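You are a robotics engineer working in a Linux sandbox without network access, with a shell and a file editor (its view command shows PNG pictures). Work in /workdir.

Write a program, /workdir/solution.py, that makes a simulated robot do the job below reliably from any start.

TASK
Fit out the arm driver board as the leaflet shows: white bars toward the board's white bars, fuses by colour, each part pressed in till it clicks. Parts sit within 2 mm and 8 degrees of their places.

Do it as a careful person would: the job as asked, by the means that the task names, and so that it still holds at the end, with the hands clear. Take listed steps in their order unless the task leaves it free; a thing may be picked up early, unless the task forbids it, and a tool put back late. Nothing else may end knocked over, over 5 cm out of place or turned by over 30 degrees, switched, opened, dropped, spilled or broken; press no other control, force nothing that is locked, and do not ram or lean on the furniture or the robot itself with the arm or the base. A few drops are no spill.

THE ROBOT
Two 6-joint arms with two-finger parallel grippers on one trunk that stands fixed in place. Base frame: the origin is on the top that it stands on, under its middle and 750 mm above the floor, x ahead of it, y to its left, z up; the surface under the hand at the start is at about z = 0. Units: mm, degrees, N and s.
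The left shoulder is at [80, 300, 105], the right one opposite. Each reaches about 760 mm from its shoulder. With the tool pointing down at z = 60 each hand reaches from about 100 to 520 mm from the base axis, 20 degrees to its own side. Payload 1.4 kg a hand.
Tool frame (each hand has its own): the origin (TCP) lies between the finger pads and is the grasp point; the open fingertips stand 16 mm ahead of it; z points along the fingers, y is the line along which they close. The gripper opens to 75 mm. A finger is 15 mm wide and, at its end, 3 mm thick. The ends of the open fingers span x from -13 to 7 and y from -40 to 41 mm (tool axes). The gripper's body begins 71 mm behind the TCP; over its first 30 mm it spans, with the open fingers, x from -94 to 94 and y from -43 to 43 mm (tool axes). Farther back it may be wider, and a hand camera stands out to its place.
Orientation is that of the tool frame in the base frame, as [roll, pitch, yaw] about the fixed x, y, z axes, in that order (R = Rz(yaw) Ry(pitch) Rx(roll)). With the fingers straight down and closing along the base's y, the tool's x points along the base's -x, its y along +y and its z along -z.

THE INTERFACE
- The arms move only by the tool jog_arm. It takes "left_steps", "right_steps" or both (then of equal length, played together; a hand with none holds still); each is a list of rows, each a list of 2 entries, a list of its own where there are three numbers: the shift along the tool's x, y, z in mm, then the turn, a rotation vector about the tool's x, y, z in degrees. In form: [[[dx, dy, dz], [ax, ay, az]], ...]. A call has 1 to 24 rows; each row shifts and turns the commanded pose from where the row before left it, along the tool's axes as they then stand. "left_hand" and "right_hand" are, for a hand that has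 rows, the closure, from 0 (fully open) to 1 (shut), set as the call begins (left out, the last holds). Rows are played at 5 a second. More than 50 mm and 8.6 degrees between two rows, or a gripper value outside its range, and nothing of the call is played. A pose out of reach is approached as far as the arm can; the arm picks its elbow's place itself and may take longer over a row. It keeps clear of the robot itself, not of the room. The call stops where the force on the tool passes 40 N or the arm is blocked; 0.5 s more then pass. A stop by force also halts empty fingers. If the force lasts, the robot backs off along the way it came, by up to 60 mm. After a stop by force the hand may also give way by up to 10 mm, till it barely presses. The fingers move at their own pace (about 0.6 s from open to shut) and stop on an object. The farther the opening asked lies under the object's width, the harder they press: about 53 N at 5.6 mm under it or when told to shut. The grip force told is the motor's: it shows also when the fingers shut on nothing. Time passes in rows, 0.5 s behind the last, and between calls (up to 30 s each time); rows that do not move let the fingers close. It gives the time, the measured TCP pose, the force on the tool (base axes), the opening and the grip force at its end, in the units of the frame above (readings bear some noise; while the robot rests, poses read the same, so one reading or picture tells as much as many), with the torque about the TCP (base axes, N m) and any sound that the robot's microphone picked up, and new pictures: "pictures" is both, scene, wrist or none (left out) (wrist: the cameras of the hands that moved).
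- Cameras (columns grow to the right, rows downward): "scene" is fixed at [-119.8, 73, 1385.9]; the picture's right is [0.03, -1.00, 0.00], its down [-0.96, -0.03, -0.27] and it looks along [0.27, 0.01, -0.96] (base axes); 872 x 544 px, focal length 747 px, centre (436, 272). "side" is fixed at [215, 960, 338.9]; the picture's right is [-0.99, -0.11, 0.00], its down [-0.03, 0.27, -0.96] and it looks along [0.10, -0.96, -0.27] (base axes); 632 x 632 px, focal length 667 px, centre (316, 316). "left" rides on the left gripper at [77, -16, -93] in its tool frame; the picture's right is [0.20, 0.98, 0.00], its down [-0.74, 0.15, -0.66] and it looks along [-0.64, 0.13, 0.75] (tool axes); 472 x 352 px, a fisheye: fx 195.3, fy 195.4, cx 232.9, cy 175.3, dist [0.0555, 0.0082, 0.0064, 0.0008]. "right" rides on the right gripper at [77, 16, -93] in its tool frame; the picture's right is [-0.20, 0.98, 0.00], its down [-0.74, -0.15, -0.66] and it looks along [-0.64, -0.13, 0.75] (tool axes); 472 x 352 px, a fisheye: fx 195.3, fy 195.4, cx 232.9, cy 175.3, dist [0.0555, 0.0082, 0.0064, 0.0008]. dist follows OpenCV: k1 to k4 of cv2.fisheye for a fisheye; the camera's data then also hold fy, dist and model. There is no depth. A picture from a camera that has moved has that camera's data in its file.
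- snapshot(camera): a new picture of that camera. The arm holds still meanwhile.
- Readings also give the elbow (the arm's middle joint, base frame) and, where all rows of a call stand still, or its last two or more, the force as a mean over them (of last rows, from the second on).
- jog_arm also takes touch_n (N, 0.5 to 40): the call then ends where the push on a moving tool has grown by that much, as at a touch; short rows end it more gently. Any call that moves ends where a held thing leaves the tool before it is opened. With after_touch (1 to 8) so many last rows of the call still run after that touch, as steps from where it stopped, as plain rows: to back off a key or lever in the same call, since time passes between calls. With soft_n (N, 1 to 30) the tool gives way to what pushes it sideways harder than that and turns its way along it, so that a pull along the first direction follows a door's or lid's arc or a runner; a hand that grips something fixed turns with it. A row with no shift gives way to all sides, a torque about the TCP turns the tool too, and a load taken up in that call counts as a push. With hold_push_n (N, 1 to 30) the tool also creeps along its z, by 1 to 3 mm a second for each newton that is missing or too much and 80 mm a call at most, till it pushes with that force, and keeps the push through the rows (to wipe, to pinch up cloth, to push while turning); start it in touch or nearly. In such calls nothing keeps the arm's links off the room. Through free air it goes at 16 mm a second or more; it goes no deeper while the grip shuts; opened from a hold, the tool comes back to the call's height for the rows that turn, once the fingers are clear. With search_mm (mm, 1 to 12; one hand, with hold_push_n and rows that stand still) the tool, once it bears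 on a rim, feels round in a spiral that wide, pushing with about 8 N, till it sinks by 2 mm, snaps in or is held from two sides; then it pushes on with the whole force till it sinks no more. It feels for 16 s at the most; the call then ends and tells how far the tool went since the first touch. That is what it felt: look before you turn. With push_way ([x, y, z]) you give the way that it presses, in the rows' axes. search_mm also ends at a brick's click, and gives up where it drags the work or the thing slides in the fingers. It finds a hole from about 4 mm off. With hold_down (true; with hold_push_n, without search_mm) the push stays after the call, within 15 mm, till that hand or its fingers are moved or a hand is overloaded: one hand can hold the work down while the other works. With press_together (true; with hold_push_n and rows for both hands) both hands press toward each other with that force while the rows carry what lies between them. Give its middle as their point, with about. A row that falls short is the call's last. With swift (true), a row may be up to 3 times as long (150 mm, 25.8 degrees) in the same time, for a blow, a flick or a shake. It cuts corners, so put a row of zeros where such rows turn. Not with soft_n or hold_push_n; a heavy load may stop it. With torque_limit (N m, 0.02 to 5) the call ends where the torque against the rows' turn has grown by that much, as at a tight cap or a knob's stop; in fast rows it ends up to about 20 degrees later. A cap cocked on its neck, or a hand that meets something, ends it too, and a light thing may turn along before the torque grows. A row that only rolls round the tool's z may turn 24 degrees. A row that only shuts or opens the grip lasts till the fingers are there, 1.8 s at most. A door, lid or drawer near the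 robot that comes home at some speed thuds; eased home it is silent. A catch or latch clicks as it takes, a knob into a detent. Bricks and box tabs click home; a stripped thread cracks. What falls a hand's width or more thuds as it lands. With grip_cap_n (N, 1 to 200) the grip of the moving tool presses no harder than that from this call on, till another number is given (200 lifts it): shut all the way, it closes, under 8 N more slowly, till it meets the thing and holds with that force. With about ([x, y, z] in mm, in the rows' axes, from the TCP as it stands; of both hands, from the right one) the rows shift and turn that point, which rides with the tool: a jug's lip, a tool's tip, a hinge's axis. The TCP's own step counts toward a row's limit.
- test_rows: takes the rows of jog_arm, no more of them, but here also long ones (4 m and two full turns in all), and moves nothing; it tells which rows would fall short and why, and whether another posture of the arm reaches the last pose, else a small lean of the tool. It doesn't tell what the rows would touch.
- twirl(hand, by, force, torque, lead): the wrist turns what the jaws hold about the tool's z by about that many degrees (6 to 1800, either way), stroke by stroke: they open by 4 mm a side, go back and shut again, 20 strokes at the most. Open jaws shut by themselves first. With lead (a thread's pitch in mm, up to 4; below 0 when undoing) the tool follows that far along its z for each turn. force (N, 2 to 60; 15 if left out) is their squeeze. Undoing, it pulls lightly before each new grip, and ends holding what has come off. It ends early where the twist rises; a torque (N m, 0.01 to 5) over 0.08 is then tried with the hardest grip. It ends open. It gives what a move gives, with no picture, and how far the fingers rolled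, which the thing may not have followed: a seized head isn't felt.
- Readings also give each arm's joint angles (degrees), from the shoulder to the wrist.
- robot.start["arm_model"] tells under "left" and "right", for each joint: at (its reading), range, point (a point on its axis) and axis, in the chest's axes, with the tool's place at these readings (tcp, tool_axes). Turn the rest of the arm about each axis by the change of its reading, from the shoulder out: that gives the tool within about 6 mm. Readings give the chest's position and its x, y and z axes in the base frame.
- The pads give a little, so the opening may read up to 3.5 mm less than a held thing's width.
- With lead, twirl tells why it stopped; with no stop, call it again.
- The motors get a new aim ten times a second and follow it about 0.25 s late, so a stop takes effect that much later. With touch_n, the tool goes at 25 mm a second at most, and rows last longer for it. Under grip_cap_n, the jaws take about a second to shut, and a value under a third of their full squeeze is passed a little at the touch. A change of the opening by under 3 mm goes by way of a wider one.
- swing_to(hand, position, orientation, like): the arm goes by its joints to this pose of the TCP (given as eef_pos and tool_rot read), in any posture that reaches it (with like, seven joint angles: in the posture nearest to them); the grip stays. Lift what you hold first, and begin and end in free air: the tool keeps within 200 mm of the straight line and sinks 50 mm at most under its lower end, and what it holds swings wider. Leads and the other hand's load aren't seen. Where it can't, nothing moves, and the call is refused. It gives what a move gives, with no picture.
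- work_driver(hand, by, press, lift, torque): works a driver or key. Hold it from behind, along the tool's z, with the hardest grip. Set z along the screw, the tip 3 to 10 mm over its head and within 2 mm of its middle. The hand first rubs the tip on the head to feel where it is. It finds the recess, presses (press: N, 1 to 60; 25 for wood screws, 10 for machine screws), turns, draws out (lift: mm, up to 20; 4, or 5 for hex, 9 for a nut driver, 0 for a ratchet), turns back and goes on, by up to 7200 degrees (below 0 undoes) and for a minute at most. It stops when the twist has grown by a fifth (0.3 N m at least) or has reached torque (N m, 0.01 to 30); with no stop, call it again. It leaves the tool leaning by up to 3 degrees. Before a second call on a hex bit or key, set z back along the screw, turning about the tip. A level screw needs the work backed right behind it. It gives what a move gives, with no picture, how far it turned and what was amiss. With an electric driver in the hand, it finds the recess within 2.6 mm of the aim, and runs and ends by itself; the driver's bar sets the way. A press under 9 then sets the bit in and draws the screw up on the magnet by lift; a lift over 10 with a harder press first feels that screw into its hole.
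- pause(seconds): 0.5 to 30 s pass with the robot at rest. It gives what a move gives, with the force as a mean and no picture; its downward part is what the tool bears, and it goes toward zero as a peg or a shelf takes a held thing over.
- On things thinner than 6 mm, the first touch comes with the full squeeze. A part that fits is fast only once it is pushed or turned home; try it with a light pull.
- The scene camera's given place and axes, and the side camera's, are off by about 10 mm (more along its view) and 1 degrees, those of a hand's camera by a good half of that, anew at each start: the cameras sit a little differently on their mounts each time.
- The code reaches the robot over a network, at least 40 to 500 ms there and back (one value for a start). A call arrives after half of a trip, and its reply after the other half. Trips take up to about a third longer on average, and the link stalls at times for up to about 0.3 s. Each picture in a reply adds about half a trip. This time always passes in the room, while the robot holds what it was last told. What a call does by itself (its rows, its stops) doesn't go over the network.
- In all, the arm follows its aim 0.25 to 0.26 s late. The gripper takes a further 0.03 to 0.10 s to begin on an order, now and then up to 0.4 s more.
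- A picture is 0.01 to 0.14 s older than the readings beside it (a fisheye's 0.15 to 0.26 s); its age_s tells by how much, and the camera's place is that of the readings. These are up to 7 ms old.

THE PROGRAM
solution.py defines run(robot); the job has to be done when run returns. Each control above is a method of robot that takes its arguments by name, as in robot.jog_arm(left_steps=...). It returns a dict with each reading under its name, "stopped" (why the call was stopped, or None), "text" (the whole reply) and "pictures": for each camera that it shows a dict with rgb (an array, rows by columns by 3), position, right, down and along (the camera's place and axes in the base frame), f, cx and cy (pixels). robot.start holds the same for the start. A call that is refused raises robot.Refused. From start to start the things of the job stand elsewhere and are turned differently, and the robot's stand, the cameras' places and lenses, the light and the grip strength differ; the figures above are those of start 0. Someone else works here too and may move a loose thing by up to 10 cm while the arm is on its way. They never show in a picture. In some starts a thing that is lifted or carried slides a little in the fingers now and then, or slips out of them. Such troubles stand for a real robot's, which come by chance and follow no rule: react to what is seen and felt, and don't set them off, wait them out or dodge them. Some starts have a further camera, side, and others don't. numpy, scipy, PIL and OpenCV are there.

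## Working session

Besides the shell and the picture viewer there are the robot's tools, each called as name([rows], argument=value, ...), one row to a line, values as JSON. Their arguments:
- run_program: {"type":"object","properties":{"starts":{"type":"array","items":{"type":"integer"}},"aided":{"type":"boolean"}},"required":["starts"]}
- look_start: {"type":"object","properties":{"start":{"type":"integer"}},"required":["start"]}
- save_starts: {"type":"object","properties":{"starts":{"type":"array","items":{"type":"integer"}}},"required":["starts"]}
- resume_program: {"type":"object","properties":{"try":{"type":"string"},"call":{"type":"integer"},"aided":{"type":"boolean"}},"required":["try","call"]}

Start 0 reads:
time_s: 0.0
left_eef_pos: [397.6, 293.2, 113.8]
left_tool_rot: [-179.2, -0.3, -179.7]
left_force: [0.0, -0.7, -0.1]
left_wrist_torque: [0.01, 0.02, 0.0]
left_finger_gap: 75.0
left_gripper_force: 0.0
left_joint angles: [0.6, 24.8, 0.0, 76.9, 78.6, 89.2, 0.9]
left_elbow: [191.0, 298.9, 344.9]
right_eef_pos: [396.1, -294.8, 127.9]
right_tool_rot: [179.5, -0.8, 179.7]
right_force: [-0.2, 0.1, 0.4]
right_wrist_torque: [0.02, -0.01, 0.0]
right_finger_gap: 75.0
right_gripper_force: 0.0
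right_joint angles: [0.5, 25.2, 0.0, 73.2, 82.4, 89.5, 0.8]
right_elbow: [191.9, -299.1, 344.0]
chest position: [-0.0, -0.1, 105.1]
chest axes: [[1.0, 0.0, 0.0], [0.0, 1.0, 0.0], [0.0, 0.0, 1.0]]
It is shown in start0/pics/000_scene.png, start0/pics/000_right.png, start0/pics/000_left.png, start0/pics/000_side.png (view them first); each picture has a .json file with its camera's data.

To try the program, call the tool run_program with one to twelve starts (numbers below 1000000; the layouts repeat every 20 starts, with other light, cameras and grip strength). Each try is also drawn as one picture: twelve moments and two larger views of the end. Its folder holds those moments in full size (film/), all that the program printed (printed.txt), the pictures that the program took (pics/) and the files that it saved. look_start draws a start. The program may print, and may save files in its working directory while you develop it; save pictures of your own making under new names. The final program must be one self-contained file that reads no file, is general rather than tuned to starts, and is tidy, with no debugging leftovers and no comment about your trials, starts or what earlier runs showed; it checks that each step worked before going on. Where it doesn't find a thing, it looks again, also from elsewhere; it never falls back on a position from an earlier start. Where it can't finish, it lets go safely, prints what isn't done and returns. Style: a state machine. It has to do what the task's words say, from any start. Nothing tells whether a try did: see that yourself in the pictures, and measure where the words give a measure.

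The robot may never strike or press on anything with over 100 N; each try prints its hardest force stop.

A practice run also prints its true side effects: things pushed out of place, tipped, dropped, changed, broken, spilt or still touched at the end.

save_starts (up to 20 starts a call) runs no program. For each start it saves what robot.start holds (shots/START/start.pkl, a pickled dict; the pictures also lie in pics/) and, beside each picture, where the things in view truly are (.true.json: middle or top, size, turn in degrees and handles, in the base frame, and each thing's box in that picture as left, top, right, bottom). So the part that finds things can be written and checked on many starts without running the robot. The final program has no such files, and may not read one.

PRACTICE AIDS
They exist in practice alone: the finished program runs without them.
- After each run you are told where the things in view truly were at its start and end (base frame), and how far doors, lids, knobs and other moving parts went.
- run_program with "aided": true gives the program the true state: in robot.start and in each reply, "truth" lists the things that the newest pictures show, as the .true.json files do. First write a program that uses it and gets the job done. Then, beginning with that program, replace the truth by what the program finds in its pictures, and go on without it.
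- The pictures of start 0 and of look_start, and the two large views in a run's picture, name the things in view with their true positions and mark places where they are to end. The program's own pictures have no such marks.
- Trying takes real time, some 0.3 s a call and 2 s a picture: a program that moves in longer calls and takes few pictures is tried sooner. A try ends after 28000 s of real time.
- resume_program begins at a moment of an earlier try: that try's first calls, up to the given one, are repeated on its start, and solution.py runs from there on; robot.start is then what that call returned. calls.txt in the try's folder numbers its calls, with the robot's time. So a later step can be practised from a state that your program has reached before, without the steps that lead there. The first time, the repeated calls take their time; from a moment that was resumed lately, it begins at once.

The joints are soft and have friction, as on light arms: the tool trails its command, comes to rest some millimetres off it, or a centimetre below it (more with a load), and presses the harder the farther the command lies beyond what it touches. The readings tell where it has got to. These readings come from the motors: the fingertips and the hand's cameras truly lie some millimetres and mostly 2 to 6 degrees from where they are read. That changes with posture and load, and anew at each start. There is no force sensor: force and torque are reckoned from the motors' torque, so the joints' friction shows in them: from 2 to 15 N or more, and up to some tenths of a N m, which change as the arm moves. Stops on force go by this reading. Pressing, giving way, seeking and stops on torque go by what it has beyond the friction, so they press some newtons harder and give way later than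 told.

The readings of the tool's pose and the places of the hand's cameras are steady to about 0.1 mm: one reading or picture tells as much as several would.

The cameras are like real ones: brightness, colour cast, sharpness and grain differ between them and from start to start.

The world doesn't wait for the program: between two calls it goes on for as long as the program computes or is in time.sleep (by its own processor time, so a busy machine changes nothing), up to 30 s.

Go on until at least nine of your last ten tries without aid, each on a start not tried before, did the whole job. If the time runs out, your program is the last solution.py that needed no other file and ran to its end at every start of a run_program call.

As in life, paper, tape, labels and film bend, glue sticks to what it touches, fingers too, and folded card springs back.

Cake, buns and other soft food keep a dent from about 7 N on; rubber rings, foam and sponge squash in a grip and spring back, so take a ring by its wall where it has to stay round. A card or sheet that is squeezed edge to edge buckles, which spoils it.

```bash
cd /workdir; ls -laR . | head -60; nproc; free -g; python3 -c "import sys,numpy,scipy,cv2,PIL;print(sys.version,numpy.__version__,scipy.__version__,cv2.__version__,PIL.__version__)"; pip list 2>/dev/null
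```

```text
.:
total 16
drwxr-xr-x  4 agent agent 4096 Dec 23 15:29 .
drwxr-xr-x 22 root  root  4096 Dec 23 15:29 ..
drwxr-xr-x  2 agent agent 4096 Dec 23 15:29 pics
drwxr-xr-x  3 agent agent 4096 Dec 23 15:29 start0

./pics:
total 8
drwxr-xr-x 2 agent agent 4096 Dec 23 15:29 .
drwxr-xr-x 4 agent agent 4096 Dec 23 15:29 ..

./start0:
total 12
drwxr-xr-x 3 agent agent 4096 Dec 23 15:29 .
drwxr-xr-x 4 agent agent 4096 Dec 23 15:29 ..
drwxr-xr-x 2 agent agent 4096 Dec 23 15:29 pics

./start0/pics:
total 1816
drwxr-xr-x 2 agent agent   4096 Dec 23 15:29 .
drwxr-xr-x 3 agent agent   4096 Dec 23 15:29 ..
-rw-r--r-- 1 agent agent    271 Jan  1  1970 000_left.json
-rw-r--r-- 1 agent agent 278554 Jan  1  1970 000_left.png
-rw-r--r-- 1 agent agent    272 Jan  1  1970 000_right.json
-rw-r--r-- 1 agent agent 268258 Jan  1  1970 000_right.png
-rw-r--r-- 1 agent agent    194 Jan  1  1970 000_scene.json
-rw-r--r-- 1 agent agent 648978 Jan  1  1970 000_scene.png
-rw-r--r-- 1 agent agent    194 Jan  1  1970 000_side.json
-rw-r--r-- 1 agent agent 627020 Jan  1  1970 000_side.png
2
               total        used        free      shared  buff/cache   available
Mem:               3           0           3           0           0           3
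Swap:              0           0           0
3.13.15 (main, Aug  5 2026, 12:25:43) [GCC 15.3.0] 2.3.5 1.16.1 4.12.0 12.3.0
```

View /workdir/start0/pics/000_scene.png

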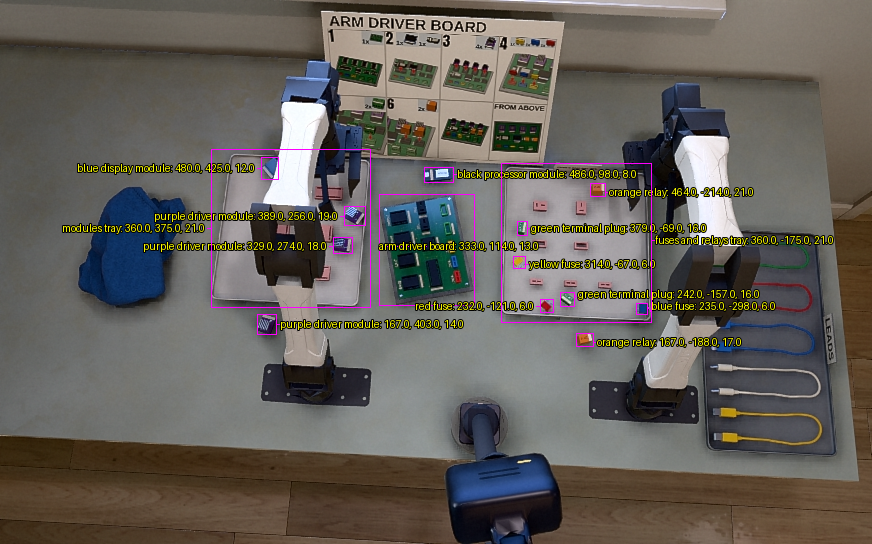

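View /workdir/start0/pics/000_right.png

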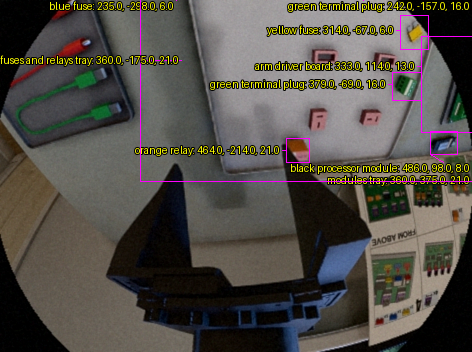

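View /workdir/start0/pics/000_left.png

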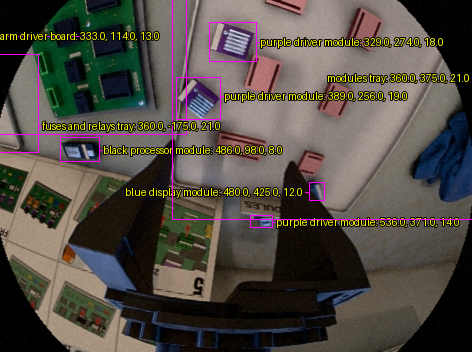

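View /workdir/start0/pics/000_side.png

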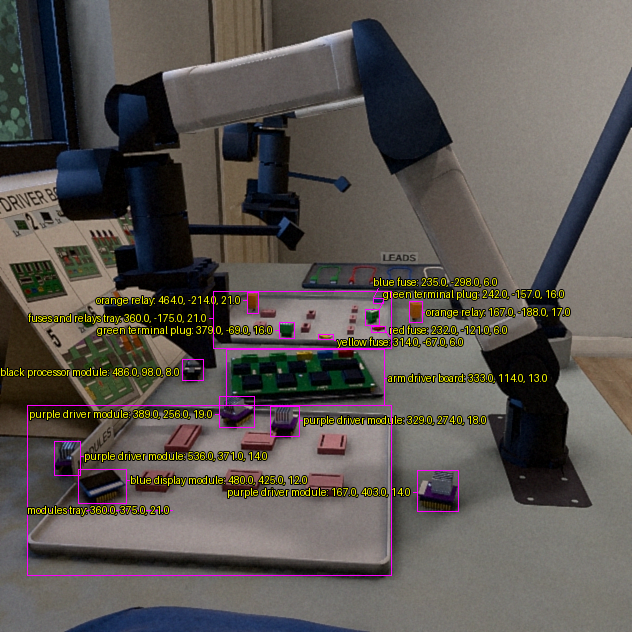

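save_starts(starts=[0,1,2,3,4,5,6,7,8,9,10,11,12,13,14,15,16,17,18,19])

```text
shots/0: start.pkl, pics/000_scene.true.json, pics/000_right.true.json, pics/000_left.true.json, pics/000_side.true.json
shots/1: start.pkl, pics/000_scene.true.json, pics/000_right.true.json, pics/000_left.true.json, pics/000_side.true.json
shots/2: start.pkl, pics/000_scene.true.json, pics/000_right.true.json, pics/000_left.true.json, pics/000_side.true.json
shots/3: start.pkl, pics/000_scene.true.json, pics/000_right.true.json, pics/000_left.true.json, pics/000_side.true.json
shots/4: start.pkl, pics/000_scene.true.json, pics/000_right.true.json, pics/000_left.true.json, pics/000_side.true.json
shots/5: start.pkl, pics/000_scene.true.json, pics/000_right.true.json, pics/000_left.true.json, pics/000_side.true.json
shots/6: start.pkl, pics/000_scene.true.json, pics/000_right.true.json, pics/000_left.true.json, pics/000_side.true.json
shots/7: start.pkl, pics/000_scene.true.json, pics/000_right.true.json, pics/000_left.true.json, pics/000_side.true.json
shots/8: start.pkl, pics/000_scene.true.json, pics/000_right.true.json, pics/000_left.true.json, pics/000_side.true.json
shots/9: start.pkl, pics/000_scene.true.json, pics/000_right.true.json, pics/000_left.true.json, pics/000_side.true.json
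shots/10: start.pkl, pics/000_scene.true.json, pics/000_right.true.json, pics/000_left.true.json, pics/000_side.true.json
shots/11: start.pkl, pics/000_scene.true.json, pics/000_right.true.json, pics/000_left.true.json, pics/000_side.true.json
shots/12: start.pkl, pics/000_scene.true.json, pics/000_right.true.json, pics/000_left.true.json, pics/000_side.true.json
shots/13: start.pkl, pics/000_scene.true.json, pics/000_right.true.json, pics/000_left.true.json, pics/000_side.true.json
shots/14: start.pkl, pics/000_scene.true.json, pics/000_right.true.json, pics/000_left.true.json, pics/000_side.true.json
shots/15: start.pkl, pics/000_scene.true.json, pics/000_right.true.json, pics/000_left.true.json, pics/000_side.true.json
shots/16: start.pkl, pics/000_scene.true.json, pics/000_right.true.json, pics/000_left.true.json, pics/000_side.true.json
shots/17: start.pkl, pics/000_scene.true.json, pics/000_right.true.json, pics/000_left.true.json, pics/000_side.true.json
shots/18: start.pkl, pics/000_scene.true.json, pics/000_right.true.json, pics/000_left.true.json, pics/000_side.true.json
shots/19: start.pkl, pics/000_scene.true.json, pics/000_right.true.json, pics/000_left.true.json, pics/000_side.true.json
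```

```bash
cd /workdir; cat start0/pics/*.json; ls -R shots | head -50; ls pics | head
```

```text
{"position": [321.1, 278.4, 208.5], "right": [-0.2091, 0.9778, -0.0119], "down": [0.7401, 0.1662, 0.6517], "along": [0.6391, 0.1275, -0.7584], "f": 195.3, "cx": 232.9, "cy": 175.3, "fy": 195.4, "dist": [0.0555, 0.0082, 0.0064, 0.0008], "model": "fisheye", "age_s": 0.228}{"position": [320.3, -279.3, 222.1], "right": [0.2081, 0.9781, 0.0064], "down": [0.7459, -0.1629, 0.6458], "along": [0.6326, -0.1297, -0.7635], "f": 195.3, "cx": 232.9, "cy": 175.3, "fy": 195.4, "dist": [0.0555, 0.0082, 0.0064, 0.0008], "model": "fisheye", "age_s": 0.226}{"position": [-119.8, 73.0, 1385.9], "right": [0.0336, -0.9994, 0.0], "down": [-0.9634, -0.0324, -0.2661], "along": [0.266, 0.009, -0.9639], "f": 747.3, "cx": 436.0, "cy": 272.0, "age_s": 0.091}{"position": [215.0, 960.0, 338.9], "right": [-0.9943, -0.1067, 0.0], "down": [-0.0293, 0.2734, -0.9615], "along": [0.1026, -0.956, -0.2749], "f": 667.0, "cx": 316.0, "cy": 316.0, "age_s": 0.12}shots:
0
1
10
11
12
13
14
15
16
17
18
19
2
3
4
5
6
7
8
9

shots/0:
pics
start.pkl

shots/0/pics:
000_left.json
000_left.png
000_left.true.json
000_right.json
000_right.png
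000_right.true.json
000_scene.json
000_scene.png
000_scene.true.json
000_side.json
000_side.png
000_side.true.json

shots/1:
pics
start.pkl

shots/1/pics:
000_left.json
000_left.png
000_left.true.json
000_right.json
000_right.png
```

```bash
cd /workdir; cat shots/0/pics/000_scene.true.json; echo; python3 -c "
import pickle,pprint,numpy as np
d=pickle.load(open('shots/0/start.pkl','rb'))
for k,v in d.items():
    if k=='pictures':
        for c,p in v.items(): print(c,{a:(b.shape if hasattr(b,'shape') and b.ndim>1 else b) for a,b in p.items()})
    else: print(k); pprint.pprint(v,width=160)
"
```

```text
{"time_s": 0.0, "things": [{"name": "arm driver board", "centre": [333.0, 114.0, 13.0], "size": [200.0, 150.0, 26.0], "yaw": 14.0, "tilt": 0, "foot_top_z": [0.0, 26.0], "box": [379, 194, 474, 305]}, {"name": "purple driver module", "centre": [167.0, 403.0, 14.0], "size": [26.0, 33.0, 28.0], "yaw": 77.0, "tilt": 0, "foot_top_z": [0.0, 28.0], "box": [257, 314, 276, 334]}, {"name": "purple driver module", "centre": [536.0, 371.0, 14.0], "size": [26.0, 33.0, 28.0], "yaw": 12.0, "tilt": 0, "foot_top_z": [0.0, 28.0]}, {"name": "purple driver module", "centre": [389.0, 256.0, 19.0], "size": [26.0, 33.0, 28.0], "yaw": -28.0, "tilt": 5, "foot_top_z": [4.0, 34.0], "box": [344, 206, 365, 225]}, {"name": "purple driver module", "centre": [329.0, 274.0, 18.0], "size": [26.0, 33.0, 28.0], "yaw": -4.0, "tilt": 0, "foot_top_z": [4.0, 32.0], "box": [333, 237, 352, 253]}, {"name": "black processor module", "centre": [486.0, 98.0, 8.0], "size": [56.0, 24.0, 16.0], "yaw": -82.0, "tilt": 0, "foot_top_z": [0.0, 16.0], "box": [424, 167, 453, 182]}, {"name": "blue display module", "centre": [480.0, 425.0, 12.0], "size": [34.0, 33.0, 16.0], "yaw": -136.0, "tilt": 0, "foot_top_z": [4.0, 20.0],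 "box": [261, 157, 278, 179]}, {"name": "orange relay", "centre": [464.0, -214.0, 21.0], "size": [23.0, 16.0, 34.0], "yaw": 90.0, "tilt": 0, "foot_top_z": [4.0, 38.0], "box": [590, 183, 605, 196]}, {"name": "green terminal plug", "centre": [379.0, -69.0, 16.0], "size": [22.0, 14.0, 23.0], "yaw": -9.0, "tilt": 0, "foot_top_z": [4.0, 27.0], "box": [517, 221, 527, 235]}, {"name": "orange relay", "centre": [167.0, -188.0, 17.0], "size": [23.0, 16.0, 34.0], "yaw": 105.0, "tilt": 0, "foot_top_z": [0.0, 34.0], "box": [576, 333, 593, 346]}, {"name": "green terminal plug", "centre": [242.0, -157.0, 16.0], "size": [22.0, 14.0, 23.0], "yaw": -126.0, "tilt": 0, "foot_top_z": [4.0, 27.0], "box": [560, 292, 574, 306]}, {"name": "red fuse", "centre": [232.0, -121.0, 6.0], "size": [19.0, 5.0, 19.0], "yaw": -131.0, "tilt": 87, "foot_top_z": [3.0, 10.0], "box": [540, 299, 553, 312]}, {"name": "blue fuse", "centre": [235.0, -298.0, 6.0], "size": [19.0, 5.0, 19.0], "yaw": -1.0, "tilt": 87, "foot_top_z": [3.0, 10.0], "box": [636, 303, 647, 314]}, {"name": "yellow fuse", "centre": [314.0, -67.0, 6.0], "size": [19.0, 5.0, 19.0], "yaw": 132.0, "tilt": 87, "foot_top_z": [3.0, 10.0], "box": [513, 256, 525, 268]}, {"name": "modules tray", "centre": [360.0, 375.0, 21.0], "size": [280.0, 300.0, 41.0], "yaw": -90.0, "tilt": 0, "foot_top_z": [0.0, 41.0], "box": [211, 149, 370, 307]}, {"name": "fuses and relays tray", "centre": [360.0, -175.0, 21.0], "size": [280.0, 300.0, 41.0], "yaw": -90.0, "tilt": 0, "foot_top_z": [0.0, 41.0], "box": [501, 163, 651, 322]}]}
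stopped
None
text
('time_s: 0.0\n'
 'left_eef_pos: [397.6, 293.2, 113.8]\n'
 'left_tool_rot: [-179.2, -0.3, -179.7]\n'
 'left_force: [0.0, -0.7, -0.1]\n'
 'left_wrist_torque: [0.01, 0.02, 0.0]\n'
 'left_finger_gap: 75.0\n'
 'left_gripper_force: 0.0\n'
 'left_joint angles: [0.6, 24.8, 0.0, 76.9, 78.6, 89.2, 0.9]\n'
 'left_elbow: [191.0, 298.9, 344.9]\n'
 'right_eef_pos: [396.1, -294.8, 127.9]\n'
 'right_tool_rot: [179.5, -0.8, 179.7]\n'
 'right_force: [-0.2, 0.1, 0.4]\n'
 'right_wrist_torque: [0.02, -0.01, 0.0]\n'
 'right_finger_gap: 75.0\n'
 'right_gripper_force: 0.0\n'
 'right_joint angles: [0.5, 25.2, 0.0, 73.2, 82.4, 89.5, 0.8]\n'
 'right_elbow: [191.9, -299.1, 344.0]\n'
 'chest position: [-0.0, -0.1, 105.1]\n'
 'chest axes: [[1.0, 0.0, 0.0], [0.0, 1.0, 0.0], [0.0, 0.0, 1.0]]')
time_s
0.0
left_eef_pos
[397.6, 293.2, 113.8]
left_tool_rot
[-179.2, -0.3, -179.7]
left_force
[0.0, -0.7, -0.1]
left_wrist_torque
[0.01, 0.02, 0.0]
left_finger_gap
75.0
left_gripper_force
0.0
left_joint angles
[0.6, 24.8, 0.0, 76.9, 78.6, 89.2, 0.9]
left_elbow
[191.0, 298.9, 344.9]
right_eef_pos
[396.1, -294.8, 127.9]
right_tool_rot
[179.5, -0.8, 179.7]
right_force
[-0.2, 0.1, 0.4]
right_wrist_torque
[0.02, -0.01, 0.0]
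right_finger_gap
75.0
right_gripper_force
0.0
right_joint angles
[0.5, 25.2, 0.0, 73.2, 82.4, 89.5, 0.8]
right_elbow
[191.9, -299.1, 344.0]
chest position
[-0.0, -0.1, 105.1]
chest axes
[[1.0, 0.0, 0.0], [0.0, 1.0, 0.0], [0.0, 0.0, 1.0]]
scene {'position': array([-119.8,   73. , 1385.9]), 'right': array([ 0.0336, -0.9994,  0.    ]), 'down': array([-0.9634, -0.0324, -0.2661]), 'along': array([ 0.266 ,  0.009 , -0.9639]), 'f': 747.3, 'cx': 436.0, 'cy': 272.0, 'age_s': 0.091, 'rgb': (544, 872, 3)}
right {'position': array([ 320.3, -279.3,  222.1]), 'right': array([0.2081, 0.9781, 0.0064]), 'down': array([ 0.7459, -0.1629,  0.6458]), 'along': array([ 0.6326, -0.1297, -0.7635]), 'f': 195.3, 'cx': 232.9, 'cy': 175.3, 'fy': 195.4, 'dist': array([0.0555, 0.0082, 0.0064, 0.0008]), 'model': 'fisheye', 'age_s': 0.226, 'rgb': (352, 472, 3)}
left {'position': array([321.1, 278.4, 208.5]), 'right': array([-0.2091,  0.9778, -0.0119]), 'down': array([0.7401, 0.1662, 0.6517]), 'along': array([ 0.6391,  0.1275, -0.7584]), 'f': 195.3, 'cx': 232.9, 'cy': 175.3, 'fy': 195.4, 'dist': array([0.0555, 0.0082, 0.0064, 0.0008]), 'model': 'fisheye', 'age_s': 0.228, 'rgb': (352, 472, 3)}
side {'position': array([215. , 960. , 338.9]), 'right': array([-0.9943, -0.1067,  0.    ]), 'down': array([-0.0293,  0.2734, -0.9615]), 'along': array([ 0.1026, -0.956 , -0.2749]), 'f': 667.0, 'cx': 316.0, 'cy': 316.0, 'age_s': 0.12, 'rgb': (632, 632, 3)}
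arm_model
{'left': {'at': [0.62, 24.81, 0.0, 76.87, 78.58, 89.22, 0.92],
          'axis': [[0.0, 0.0, -1.0],
                   [0.0109, 0.9999, 0.0],
                   [0.0, 0.0, 0.0],
                   [0.0109, 0.9999, 0.0],
                   [0.0109, 0.9999, 0.0],
                   [0.9999, -0.0109, -0.0044],
                   [0.0046, 0.0135, 0.9999]],
          'point': [[60.0, 300.0, -40.9],
                    [80.0, 299.8, 0.0],
                    [80.0, 299.8, 0.0],
                    [190.8, 298.6, 239.7],
                    [442.8, 295.8, 248.8],
                    [482.0, 295.4, 174.7],
                    [442.3, 295.4, 139.5]],
          'range': [[-148.0, 173.0], [-88.0, 118.0], [0.0, 0.0], [2.0, 175.0], [-88.0, 88.0], [2.0, 178.0], [-118.0, 118.0]],
          'slides': [False, False, False, False, False, False, False],
          'tcp': [397.7, 293.4, 8.8],
          'tool_axes': [[-1.0, -0.0052, 0.0046], [-0.0052, 0.9999, -0.0135], [-0.0046, -0.0135, -0.9999]]},
 'right': {'at': [0.51, 25.2, 0.0, 73.23, 82.35, 89.5, 0.84],
           'axis': [[0.0, 0.0, 1.0],
                    [-0.009, 1.0, 0.0],
                    [0.0, 0.0, 0.0],
                    [-0.009, 1.0, 0.0],
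                    [-0.009, 1.0, 0.0],
                    [-0.9999, -0.009, 0.0137],
                    [-0.0138, 0.0087, -0.9999]],
           'point': [[60.0, -300.0, -40.9],
                     [80.0, -299.8, 0.0],
                     [80.0, -299.8, 0.0],
                     [192.4, -298.8, 238.9],
                     [443.6, -296.5, 262.3],
                     [482.0, -296.2, 187.8],
                     [442.1, -296.3, 153.0]],
           'range': [[-148.0, 173.0], [-88.0, 118.0], [0.0, 0.0], [2.0, 175.0], [-88.0, 88.0], [2.0, 178.0], [-118.0, 118.0]],
           'slides': [False, False, False, False, False, False, False],
           'tcp': [396.2, -294.9, 22.7],
           'tool_axes': [[-0.9999, 0.0057, 0.0138], [0.0058, 0.9999, 0.0086], [-0.0138, 0.0087, -0.9999]]}}
```

```bash
cd /workdir; mkdir -p tmp; python3 -c "
from PIL import Image
im=Image.open('shots/0/pics/000_scene.png')
im.crop((300,0,580,320)).resize((1120,1280),Image.LANCZOS).save('tmp/a.png')
ims=[Image.open(f'shots/{i}/pics/000_scene.png') for i in range(20)]
for k in range(0,20,4):
    M=Image.new('RGB',(872*2,544*2))
    for j in range(4): M.paste(ims[k+j],((j%2)*872,(j//2)*544))
    M.save(f'tmp/sc{k}.png')
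"
```

```text
(no output)
```

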